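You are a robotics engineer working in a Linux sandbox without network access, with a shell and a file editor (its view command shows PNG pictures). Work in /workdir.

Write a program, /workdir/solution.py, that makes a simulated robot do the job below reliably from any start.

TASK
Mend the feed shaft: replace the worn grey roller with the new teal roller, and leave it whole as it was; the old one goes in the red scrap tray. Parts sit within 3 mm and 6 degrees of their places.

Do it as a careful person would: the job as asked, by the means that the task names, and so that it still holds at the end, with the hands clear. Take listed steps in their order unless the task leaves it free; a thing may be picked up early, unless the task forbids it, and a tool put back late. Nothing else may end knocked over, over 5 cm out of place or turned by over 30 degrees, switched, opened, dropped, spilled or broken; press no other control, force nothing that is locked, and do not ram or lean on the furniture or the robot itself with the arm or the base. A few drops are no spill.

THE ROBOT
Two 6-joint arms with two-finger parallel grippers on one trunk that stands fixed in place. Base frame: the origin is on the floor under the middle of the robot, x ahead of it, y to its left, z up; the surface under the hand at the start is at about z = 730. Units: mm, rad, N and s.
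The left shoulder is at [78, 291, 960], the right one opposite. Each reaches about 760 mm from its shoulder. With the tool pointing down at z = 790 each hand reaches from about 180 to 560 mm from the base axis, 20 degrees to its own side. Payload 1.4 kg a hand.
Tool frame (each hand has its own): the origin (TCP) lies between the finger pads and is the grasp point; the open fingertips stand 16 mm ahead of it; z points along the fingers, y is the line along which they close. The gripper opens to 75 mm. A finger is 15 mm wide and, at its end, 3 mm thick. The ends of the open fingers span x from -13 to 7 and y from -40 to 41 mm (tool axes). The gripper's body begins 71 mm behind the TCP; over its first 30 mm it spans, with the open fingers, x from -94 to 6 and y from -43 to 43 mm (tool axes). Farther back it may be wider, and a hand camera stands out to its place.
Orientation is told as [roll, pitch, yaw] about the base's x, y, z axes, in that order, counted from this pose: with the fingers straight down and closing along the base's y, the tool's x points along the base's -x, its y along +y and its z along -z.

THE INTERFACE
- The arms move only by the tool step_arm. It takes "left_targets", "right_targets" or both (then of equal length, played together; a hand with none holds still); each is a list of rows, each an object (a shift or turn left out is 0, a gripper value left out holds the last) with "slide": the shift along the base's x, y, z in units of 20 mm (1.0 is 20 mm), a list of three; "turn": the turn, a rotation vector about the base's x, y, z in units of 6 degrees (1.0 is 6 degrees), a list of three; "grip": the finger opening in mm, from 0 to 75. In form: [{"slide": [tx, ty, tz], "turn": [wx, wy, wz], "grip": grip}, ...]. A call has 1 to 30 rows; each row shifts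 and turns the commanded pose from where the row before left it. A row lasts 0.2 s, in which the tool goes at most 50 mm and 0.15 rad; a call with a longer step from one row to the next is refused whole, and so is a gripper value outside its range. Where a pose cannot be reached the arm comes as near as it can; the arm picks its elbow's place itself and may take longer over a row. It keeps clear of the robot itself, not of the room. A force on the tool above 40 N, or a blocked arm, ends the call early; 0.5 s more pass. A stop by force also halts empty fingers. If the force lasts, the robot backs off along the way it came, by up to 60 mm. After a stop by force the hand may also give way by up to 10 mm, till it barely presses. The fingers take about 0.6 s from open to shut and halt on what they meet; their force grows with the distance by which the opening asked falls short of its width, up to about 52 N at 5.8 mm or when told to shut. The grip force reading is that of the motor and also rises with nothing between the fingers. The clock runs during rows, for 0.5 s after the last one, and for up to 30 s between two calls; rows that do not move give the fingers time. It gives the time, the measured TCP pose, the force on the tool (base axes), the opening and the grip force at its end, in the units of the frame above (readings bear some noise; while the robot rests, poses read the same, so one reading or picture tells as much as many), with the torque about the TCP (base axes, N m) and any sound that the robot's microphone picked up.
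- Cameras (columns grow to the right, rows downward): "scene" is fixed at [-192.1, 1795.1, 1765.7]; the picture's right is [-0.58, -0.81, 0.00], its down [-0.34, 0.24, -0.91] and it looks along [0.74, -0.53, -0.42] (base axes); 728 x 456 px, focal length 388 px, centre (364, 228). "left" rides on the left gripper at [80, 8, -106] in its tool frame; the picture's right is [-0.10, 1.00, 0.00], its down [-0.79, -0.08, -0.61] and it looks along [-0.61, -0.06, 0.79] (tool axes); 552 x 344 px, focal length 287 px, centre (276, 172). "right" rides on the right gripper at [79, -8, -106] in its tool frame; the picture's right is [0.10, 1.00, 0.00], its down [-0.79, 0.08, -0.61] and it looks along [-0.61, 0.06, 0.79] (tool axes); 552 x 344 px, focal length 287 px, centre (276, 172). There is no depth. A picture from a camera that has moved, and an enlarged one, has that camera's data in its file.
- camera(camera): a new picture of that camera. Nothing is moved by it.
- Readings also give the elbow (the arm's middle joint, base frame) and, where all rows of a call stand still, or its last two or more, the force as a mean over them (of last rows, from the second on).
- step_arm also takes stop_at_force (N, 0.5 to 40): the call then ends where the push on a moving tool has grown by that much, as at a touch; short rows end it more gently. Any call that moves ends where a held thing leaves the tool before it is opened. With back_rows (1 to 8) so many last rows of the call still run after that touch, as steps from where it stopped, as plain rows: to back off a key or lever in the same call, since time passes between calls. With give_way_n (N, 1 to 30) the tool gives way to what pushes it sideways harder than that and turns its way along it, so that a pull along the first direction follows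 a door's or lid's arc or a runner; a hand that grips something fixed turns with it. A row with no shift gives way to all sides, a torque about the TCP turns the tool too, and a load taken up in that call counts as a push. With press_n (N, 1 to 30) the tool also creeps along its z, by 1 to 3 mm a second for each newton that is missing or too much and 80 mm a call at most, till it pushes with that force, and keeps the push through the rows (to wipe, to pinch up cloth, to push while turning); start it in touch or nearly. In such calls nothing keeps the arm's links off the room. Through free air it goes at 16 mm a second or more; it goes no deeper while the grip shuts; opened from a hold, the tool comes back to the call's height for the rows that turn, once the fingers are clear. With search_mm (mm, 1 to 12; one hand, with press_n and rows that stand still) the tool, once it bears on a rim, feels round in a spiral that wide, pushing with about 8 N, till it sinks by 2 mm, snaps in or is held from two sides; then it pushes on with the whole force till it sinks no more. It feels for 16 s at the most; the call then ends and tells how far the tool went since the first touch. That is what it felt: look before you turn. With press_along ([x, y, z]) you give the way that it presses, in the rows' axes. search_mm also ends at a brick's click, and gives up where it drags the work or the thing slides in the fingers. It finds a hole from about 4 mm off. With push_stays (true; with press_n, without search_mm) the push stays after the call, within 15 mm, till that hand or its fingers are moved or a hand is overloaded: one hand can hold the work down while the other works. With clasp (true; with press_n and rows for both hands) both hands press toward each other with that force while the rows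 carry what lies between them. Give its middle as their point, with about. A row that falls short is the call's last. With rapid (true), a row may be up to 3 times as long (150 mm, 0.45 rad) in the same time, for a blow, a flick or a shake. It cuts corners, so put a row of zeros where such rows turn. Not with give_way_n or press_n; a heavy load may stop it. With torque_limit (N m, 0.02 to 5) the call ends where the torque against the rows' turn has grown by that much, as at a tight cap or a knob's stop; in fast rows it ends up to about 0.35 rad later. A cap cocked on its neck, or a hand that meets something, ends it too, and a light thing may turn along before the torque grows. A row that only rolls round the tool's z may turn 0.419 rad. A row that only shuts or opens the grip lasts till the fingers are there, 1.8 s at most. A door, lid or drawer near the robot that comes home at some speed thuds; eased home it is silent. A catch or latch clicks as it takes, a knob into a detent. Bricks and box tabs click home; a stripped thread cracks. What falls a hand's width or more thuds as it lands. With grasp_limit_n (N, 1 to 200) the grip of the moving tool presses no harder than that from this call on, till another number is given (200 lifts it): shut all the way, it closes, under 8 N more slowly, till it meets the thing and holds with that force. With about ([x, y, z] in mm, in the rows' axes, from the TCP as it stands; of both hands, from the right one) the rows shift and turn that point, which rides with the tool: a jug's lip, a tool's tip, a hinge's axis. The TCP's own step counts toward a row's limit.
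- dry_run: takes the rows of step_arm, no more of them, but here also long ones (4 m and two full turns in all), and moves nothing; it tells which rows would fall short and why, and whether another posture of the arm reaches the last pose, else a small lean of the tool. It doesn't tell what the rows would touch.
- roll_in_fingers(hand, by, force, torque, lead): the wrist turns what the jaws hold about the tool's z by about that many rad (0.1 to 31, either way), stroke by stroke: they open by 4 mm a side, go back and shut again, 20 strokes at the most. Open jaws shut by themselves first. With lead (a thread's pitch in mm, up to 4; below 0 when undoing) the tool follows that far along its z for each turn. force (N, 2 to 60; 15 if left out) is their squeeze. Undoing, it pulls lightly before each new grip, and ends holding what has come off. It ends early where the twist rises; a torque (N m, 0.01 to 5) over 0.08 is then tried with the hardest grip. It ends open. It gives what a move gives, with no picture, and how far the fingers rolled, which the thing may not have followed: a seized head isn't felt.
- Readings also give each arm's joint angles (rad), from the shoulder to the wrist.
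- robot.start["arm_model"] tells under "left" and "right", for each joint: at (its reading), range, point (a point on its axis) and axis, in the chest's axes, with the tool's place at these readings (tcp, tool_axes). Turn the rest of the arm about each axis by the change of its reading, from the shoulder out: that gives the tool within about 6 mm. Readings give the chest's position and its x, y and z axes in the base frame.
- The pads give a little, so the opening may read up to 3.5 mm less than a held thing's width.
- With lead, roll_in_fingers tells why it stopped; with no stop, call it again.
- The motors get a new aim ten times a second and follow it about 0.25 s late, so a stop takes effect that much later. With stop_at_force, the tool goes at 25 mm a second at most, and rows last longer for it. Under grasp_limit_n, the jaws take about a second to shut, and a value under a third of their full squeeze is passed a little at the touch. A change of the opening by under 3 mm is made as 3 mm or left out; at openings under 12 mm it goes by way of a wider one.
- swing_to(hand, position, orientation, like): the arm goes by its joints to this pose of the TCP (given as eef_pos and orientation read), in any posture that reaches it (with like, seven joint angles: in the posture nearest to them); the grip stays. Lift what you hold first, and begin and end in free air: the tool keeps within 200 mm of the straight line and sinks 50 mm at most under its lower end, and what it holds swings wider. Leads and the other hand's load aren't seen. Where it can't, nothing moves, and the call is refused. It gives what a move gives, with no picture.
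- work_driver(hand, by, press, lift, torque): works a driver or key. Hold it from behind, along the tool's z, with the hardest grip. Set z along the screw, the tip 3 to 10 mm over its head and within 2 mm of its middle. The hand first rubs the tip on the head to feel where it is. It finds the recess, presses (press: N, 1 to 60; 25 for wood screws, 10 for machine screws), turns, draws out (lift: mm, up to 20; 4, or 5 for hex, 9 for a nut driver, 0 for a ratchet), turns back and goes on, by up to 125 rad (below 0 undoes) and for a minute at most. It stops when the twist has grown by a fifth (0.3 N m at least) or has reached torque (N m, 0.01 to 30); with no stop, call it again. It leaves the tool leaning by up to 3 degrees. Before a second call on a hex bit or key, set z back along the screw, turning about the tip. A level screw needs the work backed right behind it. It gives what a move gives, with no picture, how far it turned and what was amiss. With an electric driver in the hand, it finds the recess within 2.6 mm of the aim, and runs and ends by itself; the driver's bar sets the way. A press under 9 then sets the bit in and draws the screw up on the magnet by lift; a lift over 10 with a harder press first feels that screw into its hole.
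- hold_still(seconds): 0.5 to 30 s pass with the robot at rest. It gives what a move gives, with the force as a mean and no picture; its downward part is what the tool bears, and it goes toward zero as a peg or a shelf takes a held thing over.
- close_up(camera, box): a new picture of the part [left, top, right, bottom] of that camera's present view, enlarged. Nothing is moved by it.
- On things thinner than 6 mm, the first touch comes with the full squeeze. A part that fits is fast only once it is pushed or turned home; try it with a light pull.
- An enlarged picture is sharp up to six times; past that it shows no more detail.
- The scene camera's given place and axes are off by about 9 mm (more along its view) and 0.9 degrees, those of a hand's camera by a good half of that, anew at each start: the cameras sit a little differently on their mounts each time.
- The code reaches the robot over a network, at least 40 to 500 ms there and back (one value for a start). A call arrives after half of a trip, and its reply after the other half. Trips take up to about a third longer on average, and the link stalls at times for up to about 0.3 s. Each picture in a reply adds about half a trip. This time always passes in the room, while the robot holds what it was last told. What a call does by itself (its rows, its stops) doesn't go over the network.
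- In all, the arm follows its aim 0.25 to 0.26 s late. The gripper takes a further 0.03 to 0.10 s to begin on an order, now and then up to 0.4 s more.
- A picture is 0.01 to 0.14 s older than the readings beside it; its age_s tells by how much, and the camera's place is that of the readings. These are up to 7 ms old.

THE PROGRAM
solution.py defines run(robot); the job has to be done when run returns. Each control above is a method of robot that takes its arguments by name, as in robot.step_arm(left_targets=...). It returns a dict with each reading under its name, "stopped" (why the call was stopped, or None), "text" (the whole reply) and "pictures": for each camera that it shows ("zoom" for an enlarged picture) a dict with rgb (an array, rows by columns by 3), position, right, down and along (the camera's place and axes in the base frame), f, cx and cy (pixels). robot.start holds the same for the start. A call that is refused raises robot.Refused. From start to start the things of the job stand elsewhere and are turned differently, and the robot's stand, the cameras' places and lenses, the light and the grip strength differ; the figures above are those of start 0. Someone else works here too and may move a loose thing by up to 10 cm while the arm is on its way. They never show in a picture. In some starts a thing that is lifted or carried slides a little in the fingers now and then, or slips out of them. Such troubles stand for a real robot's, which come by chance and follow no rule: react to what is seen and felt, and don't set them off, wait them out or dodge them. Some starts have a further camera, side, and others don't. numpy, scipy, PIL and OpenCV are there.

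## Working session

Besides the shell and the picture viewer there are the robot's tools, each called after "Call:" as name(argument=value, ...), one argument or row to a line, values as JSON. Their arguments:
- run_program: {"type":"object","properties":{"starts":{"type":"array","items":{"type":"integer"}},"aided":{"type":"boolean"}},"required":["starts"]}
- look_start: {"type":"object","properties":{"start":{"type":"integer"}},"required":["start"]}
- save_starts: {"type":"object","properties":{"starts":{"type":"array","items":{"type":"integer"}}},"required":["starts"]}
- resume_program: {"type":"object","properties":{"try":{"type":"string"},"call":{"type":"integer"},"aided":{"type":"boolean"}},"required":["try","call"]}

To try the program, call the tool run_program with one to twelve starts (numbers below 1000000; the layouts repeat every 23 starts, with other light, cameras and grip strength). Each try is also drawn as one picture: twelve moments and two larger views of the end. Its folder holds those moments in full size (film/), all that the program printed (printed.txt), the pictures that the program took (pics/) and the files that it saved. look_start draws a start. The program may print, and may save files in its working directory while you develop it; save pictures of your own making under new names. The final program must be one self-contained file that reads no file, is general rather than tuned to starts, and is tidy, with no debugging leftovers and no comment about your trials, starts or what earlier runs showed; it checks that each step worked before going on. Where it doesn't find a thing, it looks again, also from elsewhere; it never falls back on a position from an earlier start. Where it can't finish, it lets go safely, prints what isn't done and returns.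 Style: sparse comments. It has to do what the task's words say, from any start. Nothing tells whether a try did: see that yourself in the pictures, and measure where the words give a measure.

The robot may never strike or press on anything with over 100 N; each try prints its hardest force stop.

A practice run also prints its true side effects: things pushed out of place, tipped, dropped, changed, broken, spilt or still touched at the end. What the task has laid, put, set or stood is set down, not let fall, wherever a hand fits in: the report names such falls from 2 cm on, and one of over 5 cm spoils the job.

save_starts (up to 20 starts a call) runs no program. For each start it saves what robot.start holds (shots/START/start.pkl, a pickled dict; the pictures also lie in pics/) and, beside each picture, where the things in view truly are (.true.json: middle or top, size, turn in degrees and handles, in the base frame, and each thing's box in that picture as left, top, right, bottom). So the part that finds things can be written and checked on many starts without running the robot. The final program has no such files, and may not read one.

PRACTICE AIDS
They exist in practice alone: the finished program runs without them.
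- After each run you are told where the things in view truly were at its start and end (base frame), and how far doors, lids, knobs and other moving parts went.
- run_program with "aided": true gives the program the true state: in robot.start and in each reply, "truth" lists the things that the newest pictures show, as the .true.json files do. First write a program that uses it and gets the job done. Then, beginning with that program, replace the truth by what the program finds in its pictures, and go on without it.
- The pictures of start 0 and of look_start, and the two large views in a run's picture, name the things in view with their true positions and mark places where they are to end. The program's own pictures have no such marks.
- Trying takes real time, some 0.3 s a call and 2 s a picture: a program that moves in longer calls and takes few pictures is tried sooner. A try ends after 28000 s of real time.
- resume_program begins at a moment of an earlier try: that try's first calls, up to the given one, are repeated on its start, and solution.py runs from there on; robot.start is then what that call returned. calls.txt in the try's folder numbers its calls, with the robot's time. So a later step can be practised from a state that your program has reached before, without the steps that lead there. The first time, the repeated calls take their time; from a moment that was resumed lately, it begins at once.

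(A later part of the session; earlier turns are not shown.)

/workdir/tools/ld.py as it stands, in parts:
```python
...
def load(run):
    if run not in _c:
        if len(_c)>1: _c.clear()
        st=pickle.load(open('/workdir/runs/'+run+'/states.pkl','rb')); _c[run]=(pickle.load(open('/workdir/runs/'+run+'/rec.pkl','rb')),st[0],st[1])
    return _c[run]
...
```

View /workdir/runs/052_start22/film.png

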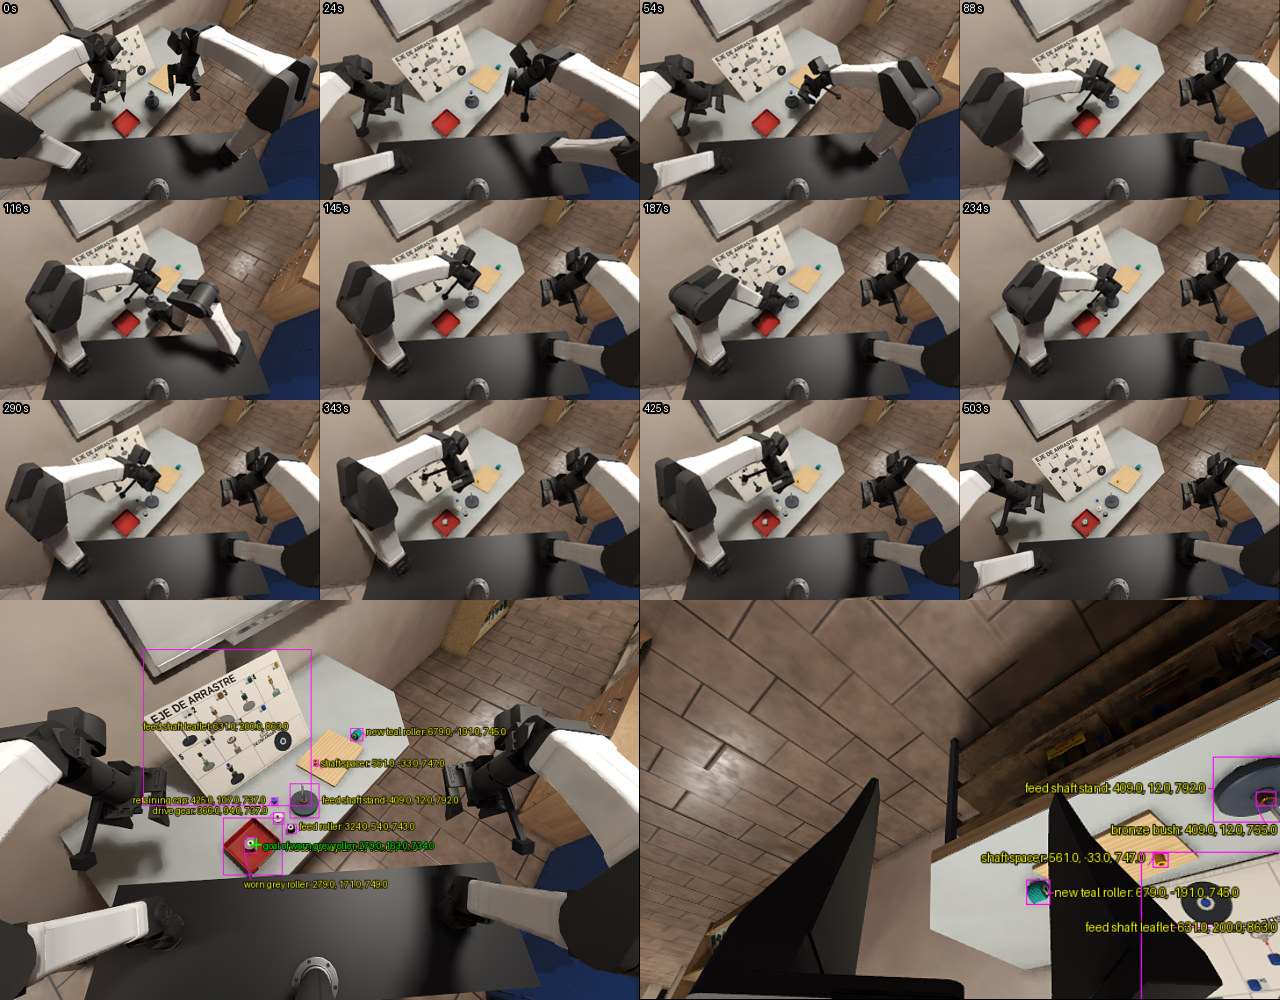

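View /workdir/runs/052_start69/film.png

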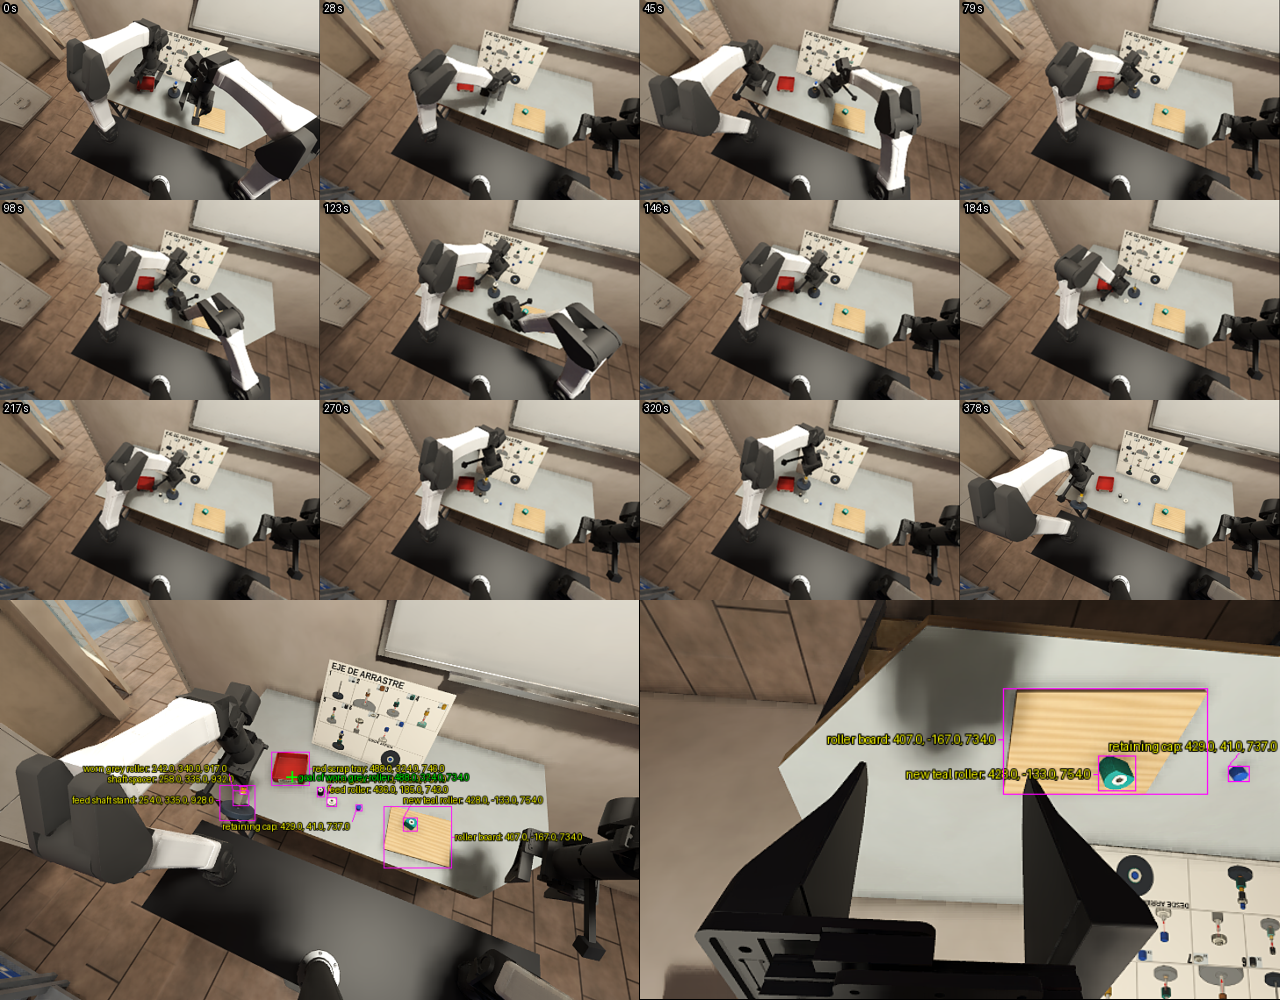

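```bash
cd /workdir && cp solution.py /tmp/solution_052.py && cp -r src /tmp/src_052 && ls runs/052_start69 && head -c 1500 runs/052_start69/calls.txt
```

```text
calls.txt
film
film.png
pics
printed.txt
solution.py
1 2.8 s step_arm
2 4.3 s step_arm
3 4.4 s camera
4 6.5 s step_arm
5 6.6 s camera
6 9.0 s step_arm
7 9.1 s camera
8 11.1 s step_arm
9 13.1 s step_arm
10 13.2 s camera
11 15.2 s step_arm
12 15.2 s camera
13 17.7 s step_arm
14 17.7 s camera
15 22.5 s step_arm
16 24.9 s step_arm
17 25.0 s close_up
18 27.8 s step_arm
19 27.9 s close_up
20 29.9 s step_arm
21 30.0 s close_up
22 32.0 s step_arm
23 32.1 s close_up
24 34.2 s step_arm
25 34.3 s close_up
26 39.3 s step_arm
27 42.5 s step_arm
28 42.6 s close_up
29 45.4 s step_arm
30 45.5 s close_up
31 47.5 s step_arm
32 47.6 s close_up
33 49.7 s step_arm
34 49.7 s close_up
35 51.8 s step_arm
36 51.9 s close_up
37 60.3 s step_arm
38 60.4 s close_up
39 63.6 s step_arm
40 63.7 s close_up
41 73.3 s step_arm
42 76.1 s step_arm
43 79.2 s step_arm
44 79.3 s close_up
45 81.4 s step_arm
46 86.8 s step_arm
47 88.8 s step_arm
48 90.4 s step_arm
49 91.2 s step_arm
50 92.7 s step_arm
51 94.5 s step_arm
52 96.9 s step_arm
53 97.0 s close_up
54 98.3 s step_arm
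55 99.9 s step_arm
56 100.7 s step_arm
57 102.2 s step_arm
58 103.6 s step_arm
59 106.2 s step_arm
60 108.0 s step_arm
61 109.5 s step_arm
62 111.1 s step_arm
63 112.7 s step_arm
64 114.4 s step_arm
65 115.9 s step_arm
66 121.3 s step_arm
67 122.9 s step_arm
68 124.5 s step_arm
69 129.9 s step_arm
70 133.5 s step_arm
71 133.6 s close_up
72 135.4 s step_arm
73 137.7 s step_arm
74 139.1 s step_arm
75 140.7 s step_arm
76 140.8 s close_up
77 142.2 s step_arm
78 144.8 s step_arm
79 144.9 s close_up
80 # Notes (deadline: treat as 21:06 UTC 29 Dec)
```

```bash
cd /workdir && cat fake.py && cat /tmp/fk.sh && cat devlib.py && cat exp_main.py && ls shots
```

```text
"""fake.py layouts... [drop=PART] [seed=N] [v]: kinematic stand-in with perfect sight, to check the planning."""
import sys,pickle,time
exec(open('/workdir/lib.py').read())
np.set_printoptions(precision=1,suppress=True,linewidth=200)
START=pickle.load(open('/workdir/shots/0/start.pkl','rb'))
LAY={0:(500,103,-129,428,-133,-110,490,319,-73,407,-167,-85,0),1:(480,20,-81,491,-262,-4,521,194,-125,546,-271,-97,0),2:(419,-61,-51,602,-52,120,302,103,-43,614,-139,-32,43),
3:(466,-89,-143,435,-288,-26,541,163,-92,465,-308,-84,0),4:(465,207,-98,440,-126,-48,491,363,-97,459,-33,-91,0),5:(464,80,-99,591,-199,153,513,288,-78,490,-129,-80,0),
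6:(513,86,-44,388,-211,-142,440,284,-126,426,-188,-72,0),7:(526,65,-85,446,-215,74,453,281,-117,457,-127,-93,0),8:(479,37,-136,434,-271,71,546,205,-114,505,-227,-105,0),
9:(442,64,-77,645,-122,156,304,193,-33,610,-150,-45,45),10:(547,94,-133,529,-225,-28,498,243,-87,509,-136,-82,0),11:(464,1,-98,399,-255,-8,396,152,-112,383,-231,-76,7),
12:(472,-76,-124,545,-277,-154,465,127,-94,447,-287,-63,0),13:(440,51,-12,624,-154,-153,285,161,-50,601,-194,-48,44),14:(473,148,-91,398,-24,161,422,336,-95,380,-96,-73,-5),
15:(470,191,-55,450,-90,39,521,351,-72,502,-15,-82,0),16:(472,-8,-82,430,-259,179,457,166,-78,508,-277,-78,0),17:(478,63,-108,393,-240,-47,479,259,-87,408,-147,-96,10),
18:(434,35,-86,400,-174,-173,613,128,-145,336,-149,-148,-40),19:(478,106,-153,494,-103,-151,579,323,-67,533,-147,-102,0)}
def layout(n):
    if n in LAY: return LAY[n]
    g=np.random.default_rng(n); th=g.choice([0,0,0,43,-43])+g.uniform(-7,7); F=upright([0,0,0],rad(th))
    s=np.array([g.uniform(460,550),g.uniform(-90,210),0]) if abs(th)<20 else np.array([g.uniform(415,450),g.uniform(-70,70),0])
    t=s+F([g.uniform(-80,80),g.uniform(150,250),0]); b=s+F([g.uniform(-90,60),-g.uniform(190,280),0]); r=b+F([g.uniform(-60,60),g.uniform(-80,80),0])
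    return (*s[:2],th-90+g.uniform(-60,50),*r[:2],g.uniform(-180,180),*t[:2],th-90+g.uniform(-30,30),*b[:2],th-90,th)
class Refused(Exception): pass
class World:
    Refused=Refused
    def __init__(s,n,opt):
        L=layout(n); s.start=START; s.opt=opt; s.g=np.random.default_rng(n+100*int(opt.get('seed',0))); s.notes=[]; s.edges=[]; s.calls=0; s.t=0; s.picks=0
        s.stand=upright([L[0],L[1],TABLE],rad(L[2]-90)); s.tray=upright([L[6],L[7],TABLE],rad(L[8])); s.board=upright([L[9],L[10],TABLE],rad(L[11])); s.frame=upright(s.stand.p,rad(L[12]))
        s.at={p:s.stand*Pose(UP*p.seat) for p in [WORN]+MENDED[1:]}; s.at[NEW]=upright([L[3],L[4],TABLE+9],rad(L[5]-90))
        if n in (5,12): s.at[NEW]=NEW.resting(np.r_[L[3:5],TABLE],spin(np.cross(UP,unit(np.r_[L[3:5],TABLE]-s.board.p))*rad(30 if n==5 else 42))@s.at[NEW].R)
        s.h={}; s.leaf=96 if n in (11,14) or n>20 and n%4==0 else 160; s.edge=-105 if abs(L[12])>20 else -160
    def note(s,*a):
        m=' '.join(map(str,a))+' @'+s.where()
        if m not in s.notes: s.notes.append(m)
        if 'v' in s.opt: print('   !',m)
    def where(s):
        f=sys._getframe(); o=[]
        while f:
            if f.f_code.co_name in 'pick lower take_off put_on press_on_top push_cap face hold_stand free_stand withdraw retreat'.split(): o.append(f.f_code.co_name)
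            f=f.f_back
        return '<'.join(o)
    def solid(s,P):
        f=s.frame.inv(P); t=s.tray.inv(P); b=s.board.inv(P); a=norm((P-s.stand.p)[:,:2]); z=f[:,2]
        m=np.abs(t[:,:2]).max(1)
        return dict(leaflet=(abs(f[:,1])<210)&(f[:,0]>s.leaf+z*.5)&(f[:,0]<290)&(z<266),table=z<-3,tray=(m<61)&(m>55)&(z<32),
                    board=(abs(b[:,0])<100)&(abs(b[:,1])<80)&(z<6),stand=(a<44)&(z<12)|(a<4)&(z<116))
    def floor(s,p): 
        return TABLE+(9 if (np.abs(s.board.inv(p)[:2])<[100,80]).all() else 4 if np.abs(s.tray.inv(p)[:2]).max()<58 else 0)
    def settle(s,part):
        p=s.at[part]; m=p(part.middle); f=np.r_[m[:2],s.floor(m)]
        if norm((p.p-s.stand.p)[:2])<6 and p.axis[2]>.98: s.at[part]=s.stand*Pose(UP*part.seat); return
        if p(part.corners)[:,2].min()-f[2]>10: s.note('dropped',part.name)
        if abs(p.axis[2])>np.cos(rad(27 if part is not GEAR else 60)): R=swing(p.axis*np.sign(p.axis[2]),UP)@p.R
        else: R=swing(p.axis,unit(p.axis*[1,1,0]))@p.R
        if part.flatted and abs(R[2,2])<.5: R=spin(R[:,2]*0)@max((spin(R[:,2]*a)@R for a in rad(np.arange(0,360,3))),key=lambda Q:Q[2,0]*np.sign(R[2,0]+.6))
        s.at[part]=part.resting(f,R)
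    def step_arm(s,left_targets=None,right_targets=None,**o):
        side='left' if left_targets else 'right'; H=getattr(s.job,side); S=s.h.setdefault(side,dict(pose=H.read,gap=75,load=None)); text='';stopped=None; s.calls+=1; s.t+=.7
        for k,row in enumerate(left_targets or right_targets):
            s.t+=.2; p=S['pose']
            if 'grip' in row:
                if row['grip']>0:
                    S['gap']=row['grip']
                    if S['load']: s.settle(S['load']); S['load']=None
                else:
                    S['gap']=0
                    for part,pl in s.at.items():
                        if norm(pl(part.middle)-p([0,0,10]))<19 and (part is H_wants[0]):
                            S.update(load=part,held=p.inv*pl,gap=np.ptp(pl(part.corners)@p.R[:,1])-1); s.picks+=1
            if 'slide' in row:
                new=Pose(p.p+20*np.array(row['slide']),spin(np.array(row['turn'])*rad(6))@p.R); q,miss=H.arm.inverse(new); w=new.p-210*new.axis
                if miss>1.5 or H.arm.meets_body(new,-12): s.note('short',side,'miss %.0f'%miss,w.round()); text='out of reach'; break
                if S['load'] and 'stop_at_force' in o and (new*S['held'])(S['load'].corners)[:,2].min()<s.floor(new.p)-.5: stopped='force'; break
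                S['pose']=p=new; S['q']=q; P=p(gripper_points(round(S['gap'])))
                if S['load']: P=np.vstack([P,(p*S['held'])(S['load'].corners)+3*UP])
                for name,hit in s.solid(P).items():
                    if hit.any() and 'stand' not in (name*(S['gap']==0 or bool(S['load']))): s.note('HIT',name,side)
                for part,pl in s.at.items():
                    l=pl.inv(P)
                    if part is not S['load'] and not any(T['load'] is part for T in s.h.values()) and ((norm(l[:,:2])<min(part.body.radius,part.body.flat)-1)&(l[:,2]>1)&(l[:,2]<part.body.high-1)).any() and 'press_on_top' not in s.where(): s.note('HIT',part.name,side)
                O=H.other; d=KDTree(O.read(gripper_points(round(O.gap)))).query(P)[0].min()
                if d<8 and 'take_off' not in s.where(): s.note('HIT other hand')
                A=lambda h,t:np.linspace(t.p-120*t.axis,t.p-250*t.axis,6)
                if norm(A(H,p)[:,None]-A(O,O.read)).min()<110: s.note('wrists near')
            if 'press_n' in o and S['load']: S['pose']=p-UP*min(80,(p*S['held']).p[2]-TABLE-S['load'].seat)
            if S['load']: s.at[S['load']]=S['pose']*S['held']
        if S['load'] and S['load'].name.startswith(s.opt.get('drop','#')) and s.at[S['load']].p[2]>TABLE+135 and (S['load'] is NEW or s.g.random()<.3):
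            part=S['load']; s.opt=dict(s.opt,drop='#'); S.update(load=None,gap=0)
            while True:
                f=s.frame([s.g.uniform(s.edge+20,70),s.g.uniform(-220,220),0])
                if norm(f-s.stand.p)>70 and all(norm((f-x.p)[:2])>45 for x in s.at.values()) and norm(f-s.tray.p)>100: break
            R=part.rests(); R=R[s.g.integers(len(R))] if s.g.random()<.7 else R[s.g.integers(2)]
            s.at[part]=part.resting(np.r_[f[:2],s.floor(f)],R); s.note('(slip)',part.name,s.at[part].p.round(),s.at[part].axis)
        r=dict(text=text,stopped=stopped)
        if s.opt.get('snap','push_cap') in s.where() and 'push_cap' in s.where(): r['heard']='snap'
        for h in s.job.hands:
            T=s.h.setdefault(h.side,dict(pose=h.read,gap=75,load=None)); q=np.zeros(7); q[JOINTS]=T.get('q',h.q)
            r.update({h.side+'_'+k:v for k,v in dict(eef_pos=T['pose'].p,orientation=Rotation.from_matrix(T['pose'].R@attitude(0,0).T).as_euler('xyz'),finger_gap=T['gap'],finger_force=0,ft_force=[0,0,0]).items()}); r[h.side+'_joint angles']=q
        return r
H_wants=[None]
_c=Hand.close_on
def close_on(h,part,*a): H_wants[0]=part; _c(h,part,*a); H_wants[0]=None
Hand.close_on=close_on
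_aim=Hand.aim; Hand.aim=lambda h,g,push=0:_aim(h,g+(np.array(push)[2]>10)*20*UP if np.ndim(push) else g)
def fake_shoot(h,point=None,span=None):
    h.robot.t+=.5; P=dict(START['pictures'][h.side]); r=Hand(h.robot,h.side,[]) if not hasattr(h,'cam') else None
    if r: r.other=h.other; h.cam=r.framed(P).camera
    return Shot(P,h.cam,h.read,h.q,h.gap,(h.other.read,h.other.q,h.other.gap))
Hand.shoot=fake_shoot
class Fake(Job):
    def survey(s):
        W=s.W; s.scan(); s.stand=W.stand; s.tray=W.tray.p+4*UP; m=s.table=TableMap.__new__(TableMap); m.centre=s.stand.p
        shape=[2*r//m.STEP+1 for r in m.REACH]; C=grid(*[(r,m.STEP) for r in m.REACH],(0,1))+s.stand.p+5*UP; so=W.solid(C); f=W.frame.inv(C)
        free=~so['leaflet']&~so['board']&(np.abs(W.tray.inv(C)[:,:2]).max(1)>68)&(f[:,0]>W.edge)&(C[:,0]>230)&(abs(f[:,1])<430)&(f[:,0]<np.where(abs(f[:,1])<260,W.leaf,250))
        m.room=m.STEP*inside(free.reshape(shape)); m.board=m.STEP*inside(so['board'].reshape(shape)); m.foreign,m.inland=m.sort_out()
    def sight_stand(s,hand):
        v=hand.look()
        if hand.load: v=v.without((hand.pose*hand.held)(hand.load.corners))
        a=seen_edges(v,STAND,s.stand,2)[2]; b=seen_edges(v,assembly(s.stack),s.stand,2)[2]
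        if a<.35 or b<.45: s.W.note('stand poorly seen %.2f %.2f'%(a,b))
    def seated(s,view,part): return norm(s.W.at[part].p-s.seat(part).p)<4
    def see_load(s,hand): hand.seen=hand.held=s.W.h[hand.side]['held']
    def gauge(s,hand):
        if not s.watched: s.W.note('unwatched',hand.load.name)
        else:
            a=seen_edges(hand.other.look(),hand.load.solids,hand.pose*hand.held,2)[2]
            if a<.05: s.W.note('load poorly seen %.1f'%a,hand.load.name)
    def sight(s,hand,part):
        p=s.W.at[part]; a=seen_edges(hand.look(),part.solids,p,2)[2]
        if a<.5: s.W.note('part poorly seen %.1f'%a,part.name)
        if norm(p(part.middle)-s.places[part](part.middle))>20 or abs(p.axis@s.places[part].axis)<.95: s.lose(part,p(part.middle)); return False
        s.places[part]=Pose(p.p,s.places[part].R) if p.axis@s.places[part].axis>.99 else s.places[part]; return True
    def find(s,part):
        p=s.W.at[part]; n=0; point=p(part.middle)
        for hand in sorted(s.hands,key=lambda hand:norm(hand.shoulder-point)):
            for turn in (-30,30):
                if n<2 and s.face(hand,point,turn): n+=s.past_stand(hand.look()).shows(point[None])[0]
        if n<2: s.W.note('views',n,part.name); raise Trouble('not found')
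        s.places[part]=p*Pose(UP*part.length,spin([np.pi,0,0])) if part.reversible and p.axis[2]<-.5 else p; s.W.at[part]=s.places[part]
    def find_tray(s,hand):
        if not s.face(hand,s.tray,distance=380): raise Trouble('tray view')
        if hand.look().shows(s.W.tray(grid((60,60),(60,60),(0,1))+32*UP)).sum()<7: s.W.note('tray poorly seen')
    def find_stand(s):
        for turn in (25,-25):
            if not s.face(s.left,s.stand(70*UP),turn,290): s.W.note('no stand view')
    def set_down(s,hand,place):
        t=hand.carrying(place); s.W.edges.append(int(s.W.frame.inv(place.p)[0]-s.W.edge))
        if 'v' in s.W.opt and s.W.opt.get('drop','#')=='#': print('   down',place.p,place.axis,'pitch %.0f facing %.0f'%tuple(np.degrees([np.arcsin(-t.R[2,0]),facing(t)])))
        super().set_down(hand,place)
    def pick(s,hand,part,g):
        if 'v' in s.W.opt and s.W.opt.get('drop','#')=='#' and part not in s.stack: print('pick',hand.side,part.name,s.places[part].p,s.places[part].axis,'yaw %.0f pitch %.0f facing %.0f strain %.0f'%tuple(np.degrees([s.places[part].yaw,np.arcsin((s.places[part]*g.tool).R[2,0]*-1),facing(s.places[part]*g.tool),strain(hand,s.places[part]*g.tool)])))
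        if not part.keyed and stands(s.places[part]): s.W.at[part]=Pose(s.W.at[part].p,s.places[part].R)
        super().pick(hand,part,g)
        if s.W.picks>int(s.W.opt.get('max',18)): s.setbacks=99; raise Trouble('too many')
def one(n,opt):
    W=World(n,opt); j=W.job=Fake(W); j.W=W; t=time.time()
    global print
    P=print; print=lambda *a:W.notes.append(' '.join(map(str,a))) if a[0]=='Setback:' and 'v' not in opt else P(*a)
    try: j.work(); j.finish()
    finally: print=P
    from collections import Counter
    P(n,'UNDONE' if list(j.left_undone()) else 'ok','picks',W.picks,W.edges[:7],'calls',W.calls,'t %.0f cpu %.0f'%(W.t,time.time()-t),'; '.join(k+'*%d'%c*(c>1) for k,c in Counter(W.notes).items())[:600],flush=True)
if __name__=='__main__':
    opt=dict((a+'=').split('=')[:2] for a in sys.argv[1:] if not a[0].isdigit())
    for a in sys.argv[1:]:
        if a[0].isdigit():
            b=a.split('-')
            for n in range(int(b[0]),int(b[-1])+1): one(n,opt)
#!/bin/bash
# fk.sh A B opts : two ranges in parallel
cd /workdir; export OMP_NUM_THREADS=1 OPENBLAS_NUM_THREADS=1; a=$1; b=$2; shift; shift
python3 fake.py $a "$@" > /tmp/f1.txt 2>&1 & python3 fake.py $b "$@" > /tmp/f2.txt 2>&1; wait; cat /tmp/f1.txt /tmp/f2.txt
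import pickle, time
np.set_printoptions(precision=2, suppress=True, linewidth=200)


def overlay(view, shape, pose, s=1, reach=2.5):
    im = cv2.resize((255 * (view.rgb[..., ::-1] / 255.) ** .7).astype('u1'), None, fx=s, fy=s, interpolation=cv2.INTER_CUBIC)
    P, T, _ = seen_edges(view, shape, pose, 3 * view.grain(pose.p))
    if len(P):
        q, n, w = view.edges(pose(P), T @ pose.R.T, reach); u = view.project(pose(P)); e = ((u - q) * n).sum(1)
        for a, b, c in zip(u, e, w):
            cv2.circle(im, tuple(np.round((a + .5) * s - .5).astype(int).tolist()), 1 if s > 1 else 0, (0, 255, 0) if abs(b) < 1 and c > .3 else (0, 0, 255), -1)
    return im


def sheet(ims, out, cols=3):
    h = max(i.shape[0] for i in ims); w = max(i.shape[1] for i in ims)
    M = np.zeros(((len(ims) + cols - 1) // cols * h, cols * w, 3), 'u1')
    for k, i in enumerate(ims):
        M[k // cols * h:k // cols * h + i.shape[0], k % cols * w:k % cols * w + i.shape[1]] = i
    cv2.imwrite(out, M)


def ps(p):
    return '%s tilt %s%s yaw %.0f' % (p.p.round(1), np.degrees(p.axis[:2]).round(1), '' if p.axis[2] > .9 else ' z%.2f' % p.axis[2], np.degrees(p.yaw))


NC, MOST = [0], [560]


class Done(BaseException):
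    pass


PARTS = dict(WORN=WORN, NEW=NEW, SPACER=SPACER, FEED=FEED, GEAR=GEAR, CAP=CAP)


def dry(x):
    t = type(x).__name__
    if t == 'Pose': return ('@P', x.p, x.R)
    if t == 'Part': return ('@T', x.name)
    if t == 'Hand': return ('@H', x.side)
    if t == 'Solid': return ('@O', tuple(x))
    if t == 'TableMap': return ('@M', x.__dict__)
    if t == 'Shot': return ('@S', dry(list(x._replace(picture=dict(x.picture, rgb=None)))))
    if t == 'dict': return {dry(k): dry(v) for k, v in x.items()}
    if t in ('list', 'tuple', 'set'): return type(x)(dry(v) for v in x)
    return x


def wet(x, job=None):
    if type(x) is tuple and x and isinstance(x[0], str) and x[0][:1] == '@':
        if x[0] == '@P': return Pose(*x[1:])
        if x[0] == '@T': return next(p for p in PARTS.values() if p.name == x[1])
        if x[0] == '@H': return getattr(job, x[1])
        if x[0] == '@O': return Solid(*x[1])
        if x[0] == '@M': m = TableMap.__new__(TableMap); m.__dict__.update(x[1]); return m
        if x[0] == '@S':
            s = Shot(*wet(x[1])); s.picture['rgb'] = np.zeros((344, 552, 3), 'u1'); return s
    if type(x) is dict: return {wet(k, job): wet(v, job) for k, v in x.items()}
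    if type(x) in (list, tuple, set): return type(x)(wet(v, job) for v in x)
    return x


def state_of(c):
    return [dry({k: v for k, v in o.__dict__.items() if k not in ('robot', 'arm')}) for o in (c, c.left, c.right)]


class Spy:
    """Records every reply and state. past=(run, n): starts from that run's state after call n; robot None: replays the rest."""
    def __init__(s, robot, past=None):
        s.robot, s.states, s.past = robot, {}, []
        s.Refused = getattr(robot, 'Refused', KeyError)
        if past:
            old = pickle.load(open('/workdir/' + past[0] + '/rec.pkl', 'rb')); n = past[1]
            s.log = old[:n + 1]; s.start = s.thaw(old[0][2]); NC[0] = n
            if robot is None: s.past = old[n + 1:]
            s.job = c = Job(s); s.last = s.thaw(old[n][2])
            if n:
                s.states = {k: v for k, v in pickle.load(open('/workdir/' + past[0] + '/states.pkl', 'rb'))[0].items() if k <= n}
                for o, d in zip((c, c.left, c.right), s.states[n]): o.__dict__.update(wet(d, c))
                c.left.sounds = c.right.sounds = c.sounds
        else:
            s.last = s.start = robot.start; s.log = [('start', {}, s.freeze(s.start))]; NC[0] = 0
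            s.job = Job(s)

    def freeze(s, r):
        return dict(r, pictures={k: dict(p, rgb=cv2.imencode('.png', p['rgb'])[1].tobytes()) for k, p in r.get('pictures', {}).items()})

    def thaw(s, r):
        return dict(r, pictures={k: dict(p, rgb=cv2.imdecode(np.frombuffer(p['rgb'], 'u1'), 1)) for k, p in r.get('pictures', {}).items()})

    def mark(s):
        s.states[NC[0]] = state_of(s.job)

    def save(s):
        pickle.dump(s.log, open('rec.pkl', 'wb'))
        pickle.dump((s.states, [(n, [(v, dry(c), b) for v, c, b in vs], dry(shape), dry(r.pose), r.quality, r.share)
                                for n, vs, shape, r in FITS if not callable(shape)]), open('states.pkl', 'wb'))

    def __getattr__(s, name):
        def call(**kw):
            while s.past and name in ('camera', 'close_up') and s.past[0][0] == 'step_arm':
                s.log.append(s.past.pop(0)); NC[0] += 1; print('  (replay skips a move)')
            if s.past and name == 'step_arm' and s.past[0][0] != name:
                print('  (replay drops a move)'); return s.thaw([x for x in s.log if x[0] == name][-1][2])
            if s.past:
                item = s.past.pop(0); r = s.thaw(item[2])
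            elif s.robot is None or NC[0] > MOST[0]:
                raise Done()
            else:
                r = getattr(s.robot, name)(**kw); item = (name, kw, s.freeze(r))
            s.log.append(item); NC[0] += 1; s.last = r
            for p in r.get('pictures', {}).values(): p['call'] = NC[0]
            ex = [l for l in r['text'].split('\n') if l and not l.startswith(('left_', 'right_', 'time_s', 'chest', 'left joints', 'right joints', 'head pan', 'stops so far'))]
            if name not in ('camera', 'close_up') and (ex or r['stopped']):
                print('  !', NC[0], str(r['stopped'])[:18] if 'as was asked' in str(r['stopped']) else ' | '.join(ex).replace('; the commanded pose is now the measured one', '')[:220], [e for e in ex if 'heard' in e] if 'as was asked' in str(r['stopped']) else '')
            return r
        return call


def marking(cls, *names):
    for name in names:
        def wrapped(s, *a, _f=getattr(cls, name), **k):
            try: return _f(s, *a, **k)
            finally: (s if isinstance(s, Hand) else s.left).robot.mark()
        setattr(cls, name, wrapped)


marking(Hand, 'move', 'grip', 'close_on', 'feel_down', 'shoot')
_view_init = View.__init__


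def view_init(s, picture, *a):
    _view_init(s, picture, *a); s.call = picture.get('call')


View.__init__ = view_init


def recorded(body, past=None):
    def run(robot):
        import sys
        spy = Spy(robot, past); t = time.process_time(); old = sys.stdout
        if robot is not None: sys.stdout = open('log.txt', 'w', buffering=1)
        try:
            body(spy.job)
        except (Done, Trouble) as e:
            import traceback; say('END', repr(e), [f.name for f in traceback.extract_tb(e.__traceback__) if f.name != 'wrapped'][2:])
        finally:
            spy.save(); say('cpu %.0f MB %d' % (time.process_time() - t, __import__('resource').getrusage(0).ru_maxrss / 1024))
            if sys.stdout is not old:
                sys.stdout.close(); sys.stdout = old; print(*[l[:110] for l in open('log.txt').read().split('\n') if 'Setback' in l or 'undone' in l or 'END' in l][-5:], sep='\n')
    return run


QUIET = [False]


def say(*a):
    if not QUIET[0]: print('[%d]' % NC[0], *a)


def truth(robot, *names):
    return [(t['name'][-9:], t.get('centre'), t.get('yaw'), t.get('tilt')) for t in robot.last.get('truth', []) if any(n in t['name'] for n in names)]




def show(x):
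    if isinstance(x, Pose): return '<' + ps(x) + '>'
    if isinstance(x, Hand): return x.side[0].upper()
    if isinstance(x, Part): return x.name.split()[-2 if 'roller' in x.name else -1]
    if isinstance(x, Grasp): return 'G(yaw %.0f pitch %.0f)' % (np.degrees(facing(x.tool)), np.degrees(np.arccos(-x.tool.axis[2])))
    if isinstance(x, float): return '%.1f' % x
    if isinstance(x, (View, list, tuple)): return type(x).__name__
    return str(x)


FITS = []


def trace(cls, *names, enter=False):
    for name in names:
        def wrapped(s, *a, _f=getattr(cls, name), _n=name, **k):
            if enter: s.left.robot.mark(); say(_n, *map(show, a))
            n = len(FITS); r = _f(s, *a, **k)
            (s if isinstance(s, Hand) else s.left).robot.mark()
            h = next((x for x in (s,) + a if isinstance(x, Hand)), None)
            part = next((x for x in a if isinstance(x, Part)), None)
            if _n in ('gauge', 'feel_down', 'ease_on'): c = h.robot.job; x = show(c.load_on_stand(h))
            elif _n in ('sight', 'inspect'): x = show(s.places.get(part, a[1] if _n == 'inspect' else None))
            elif _n in ('survey', 'find_stand'): x = '%s %s %d' % (show(s.stand), s.tray, len(s.stack))
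            elif _n == 'find_tray': x = s.tray
            elif _n == 'see_load': x = show(h.held.inv)
            else: x = ''
            if not enter: say('  ', _n, '' if r is None or isinstance(r, View) else show(r), x, 'q', np.array([f[3].quality for f in FITS[n:]][-3:]), *(['F', h.force.round(0), 'gap', h.gap] if h else []))
            return r
        setattr(cls, name, wrapped)


_fit = fit


def fit(views, shape, *a, **k):
    r = _fit(views, shape, *a, **k); FITS.append((NC[0], [(v.call, v.camera, list(v.blocks)) for v in views], shape, r)); return r


_flat_turn = Cell.flat_turn


def flat_turn(s, view, roller):
    r = _flat_turn(s, view, roller)
    if roller is NEW: say('   flat_turn %.1f' % np.degrees(r))
    return r


Cell.flat_turn = flat_turn
trace(Job, 'pick', 'set_down', 'take_off', 'scrap', 'put_on', 'press_on_top', 'press_by_sides', 'true_up', 'reach_for', 'push_cap', 'find', 'recover', 'check', enter=True)
trace(Job, 'see_load', 'sight', 'inspect', 'sight_stand', 'gauge', 'pull_cap', 'hold_stand', 'find_tray', 'seated', 'survey', 'find_stand', 'threaded', 'watch')
trace(Hand, 'touch_down', 'close_on', 'feel_down'); trace(Job, 'ease_on')
MOST[0] = 700


def body(c):
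    c.work(); c.finish(); say('undone', list(c.left_undone()), 'setbacks', c.setbacks)


run = recorded(body)
0
1
10
11
12
13
14
15
16
17
18
19
2
23
28
3
35
4
5
6
7
8
9
```

Call:
save_starts(
  starts=[20,21,22,43,44,45,68,91],
)

```text
shots/20: start.pkl, pics/000_scene.true.json, pics/000_right.true.json, pics/000_left.true.json, pics/000_side.true.json
shots/21: start.pkl, pics/000_scene.true.json, pics/000_right.true.json, pics/000_left.true.json, pics/000_side.true.json
shots/22: start.pkl, pics/000_scene.true.json, pics/000_right.true.json, pics/000_left.true.json, pics/000_side.true.json
shots/43: start.pkl, pics/000_scene.true.json, pics/000_right.true.json, pics/000_left.true.json
shots/44: start.pkl, pics/000_scene.true.json, pics/000_right.true.json, pics/000_left.true.json, pics/000_side.true.json
shots/45: start.pkl, pics/000_scene.true.json, pics/000_right.true.json, pics/000_left.true.json, pics/000_side.true.json
shots/68: start.pkl, pics/000_scene.true.json, pics/000_right.true.json, pics/000_left.true.json, pics/000_side.true.json
shots/91: start.pkl, pics/000_scene.true.json, pics/000_right.true.json, pics/000_left.true.json, pics/000_side.true.json
```

```bash
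cd /workdir && sed -n 118,200p runs/052_start69/calls.txt | tr '\n' ';'; ls runs/052_start69/pics | grep png | tr '\n' ' '
```

```text
118 199.2 s step_arm;119 201.0 s step_arm;120 202.2 s step_arm;121 204.2 s step_arm;122 205.4 s step_arm;123 207.7 s step_arm;124 209.0 s step_arm;125 211.2 s step_arm;126 212.7 s step_arm;127 215.2 s step_arm;128 216.9 s step_arm;129 219.7 s step_arm;130 221.6 s step_arm;131 222.6 s step_arm;132 223.8 s step_arm;133 226.6 s step_arm;134 226.7 s camera;135 226.9 s close_up;136 227.0 s close_up;137 227.2 s close_up;138 230.0 s step_arm;139 230.1 s camera;140 230.4 s close_up;141 230.6 s close_up;142 230.7 s close_up;143 231.8 s step_arm;144 232.8 s step_arm;145 233.9 s step_arm;146 236.3 s step_arm;147 236.4 s camera;148 236.6 s close_up;149 236.8 s close_up;150 236.9 s close_up;151 239.8 s step_arm;152 239.8 s camera;153 240.1 s close_up;154 240.2 s close_up;155 240.3 s close_up;156 241.4 s step_arm;157 242.4 s step_arm;158 243.6 s step_arm;159 247.2 s step_arm;160 247.2 s camera;161 247.5 s close_up;162 247.6 s close_up;163 247.8 s close_up;164 250.7 s step_arm;165 250.8 s camera;166 251.1 s close_up;167 251.2 s close_up;168 251.4 s close_up;169 252.4 s step_arm;170 253.4 s step_arm;171 254.6 s step_arm;172 257.0 s step_arm;173 257.0 s camera;174 257.2 s close_up;175 257.4 s close_up;176 257.5 s close_up;177 260.4 s step_arm;178 260.4 s camera;179 260.7 s close_up;180 260.8 s close_up;181 260.9 s close_up;182 262.0 s step_arm;183 263.0 s step_arm;184 264.2 s step_arm;185 267.0 s step_arm;186 267.0 s camera;187 267.3 s close_up;188 267.4 s close_up;189 267.6 s close_up;190 270.4 s step_arm;191 270.5 s camera;192 270.7 s close_up;193 270.9 s close_up;194 271.0 s close_up;195 272.0 s step_arm;196 273.0 s step_arm;197 274.2 s step_arm;198 277.4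 s step_arm;199 277.4 s camera;200 277.7 s close_up;000_left.png 000_right.png 000_scene.png 003_left.png 006_left.png 008_left.png 012_right.png 014_right.png 016_right.png 020_zoom.png 023_zoom.png 025_zoom.png 027_zoom.png 030_zoom.png 034_zoom.png 037_zoom.png 039_zoom.png 041_zoom.png 044_zoom.png 047_zoom.png 049_zoom.png 055_zoom.png 066_zoom.png 090_zoom.png 096_zoom.png 099_zoom.png 111_zoom.png 117_zoom.png 120_zoom.png 129_zoom.png 135_zoom.png 138_zoom.png 162_left.png 163_zoom.png 164_zoom.png 165_zoom.png 168_left.png 169_zoom.png 170_zoom.png 171_zoom.png 176_left.png 177_zoom.png 178_zoom.png 179_zoom.png 181_left.png 182_zoom.png 183_zoom.png 184_zoom.png 190_left.png 191_zoom.png 192_zoom.png 193_zoom.png 195_left.png 196_zoom.png 197_zoom.png 198_zoom.png 204_left.png 205_zoom.png 206_zoom.png 207_zoom.png 209_left.png 210_zoom.png 211_zoom.png 212_zoom.png 217_left.png 218_zoom.png 219_zoom.png 220_zoom.png 222_left.png 224_zoom.png 225_zoom.png 226_zoom.png 231_left.png 232_zoom.png 233_zoom.png 234_zoom.png 236_left.png 237_zoom.png 238_zoom.png 239_zoom.png 245_left.png 246_zoom.png 247_zoom.png 248_zoom.png 250_left.png 251_zoom.png 252_zoom.png 253_zoom.png 258_left.png 259_zoom.png 260_zoom.png 261_zoom.png 263_left.png 264_zoom.png 265_zoom.png 266_zoom.png 272_left.png 273_zoom.png 274_zoom.png 275_zoom.png 277_left.png 278_zoom.png 279_zoom.png 280_zoom.png 285_left.png 286_zoom.png 287_zoom.png 288_zoom.png 291_left.png 292_zoom.png 293_zoom.png 294_zoom.png 299_left.png 300_zoom.png 301_zoom.png 302_zoom.png 304_left.png 305_zoom.png 306_zoom.png 307_zoom.png 318_zoom.png 328_zoom.png 
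```

```bash
cd /workdir; sed -n 108,134p runs/052_start69/calls.txt | tr '\n' ';'; echo; python3 - <<'PY'
import cv2,numpy as np
d='/workdir/runs/052_start69/pics/'
ims=[cv2.imread(d+n) for n in ['120_zoom.png','129_zoom.png','135_zoom.png','138_zoom.png','162_left.png','168_left.png']]
M=np.vstack([np.hstack([cv2.resize(i,(552,344))[::-1,::-1] for i in ims[k:k+3]]) for k in (0,3)])
cv2.imwrite('/workdir/v/a.png',M)
PY
for s in 22 45 68 91; do python3 -c "
import json,sys
for t in json.load(open('/workdir/shots/$s/pics/000_scene.true.json')):
    print($s, {k:v for k,v in t.items() if k!='box'})
" 2>&1 | grep -E "teal|board|stand|Error"; done
```

```text
108 187.7 s step_arm;109 189.3 s step_arm;110 189.3 s close_up;111 190.8 s step_arm;112 192.0 s step_arm;113 192.1 s close_up;114 193.4 s step_arm;115 195.0 s step_arm;116 196.3 s step_arm;117 197.3 s step_arm;118 199.2 s step_arm;119 201.0 s step_arm;120 202.2 s step_arm;121 204.2 s step_arm;122 205.4 s step_arm;123 207.7 s step_arm;124 209.0 s step_arm;125 211.2 s step_arm;126 212.7 s step_arm;127 215.2 s step_arm;128 216.9 s step_arm;129 219.7 s step_arm;130 221.6 s step_arm;131 222.6 s step_arm;132 223.8 s step_arm;133 226.6 s step_arm;134 226.7 s camera;
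AttributeError: 'str' object has no attribute 'items'
AttributeError: 'str' object has no attribute 'items'
AttributeError: 'str' object has no attribute 'items'
AttributeError: 'str' object has no attribute 'items'
```

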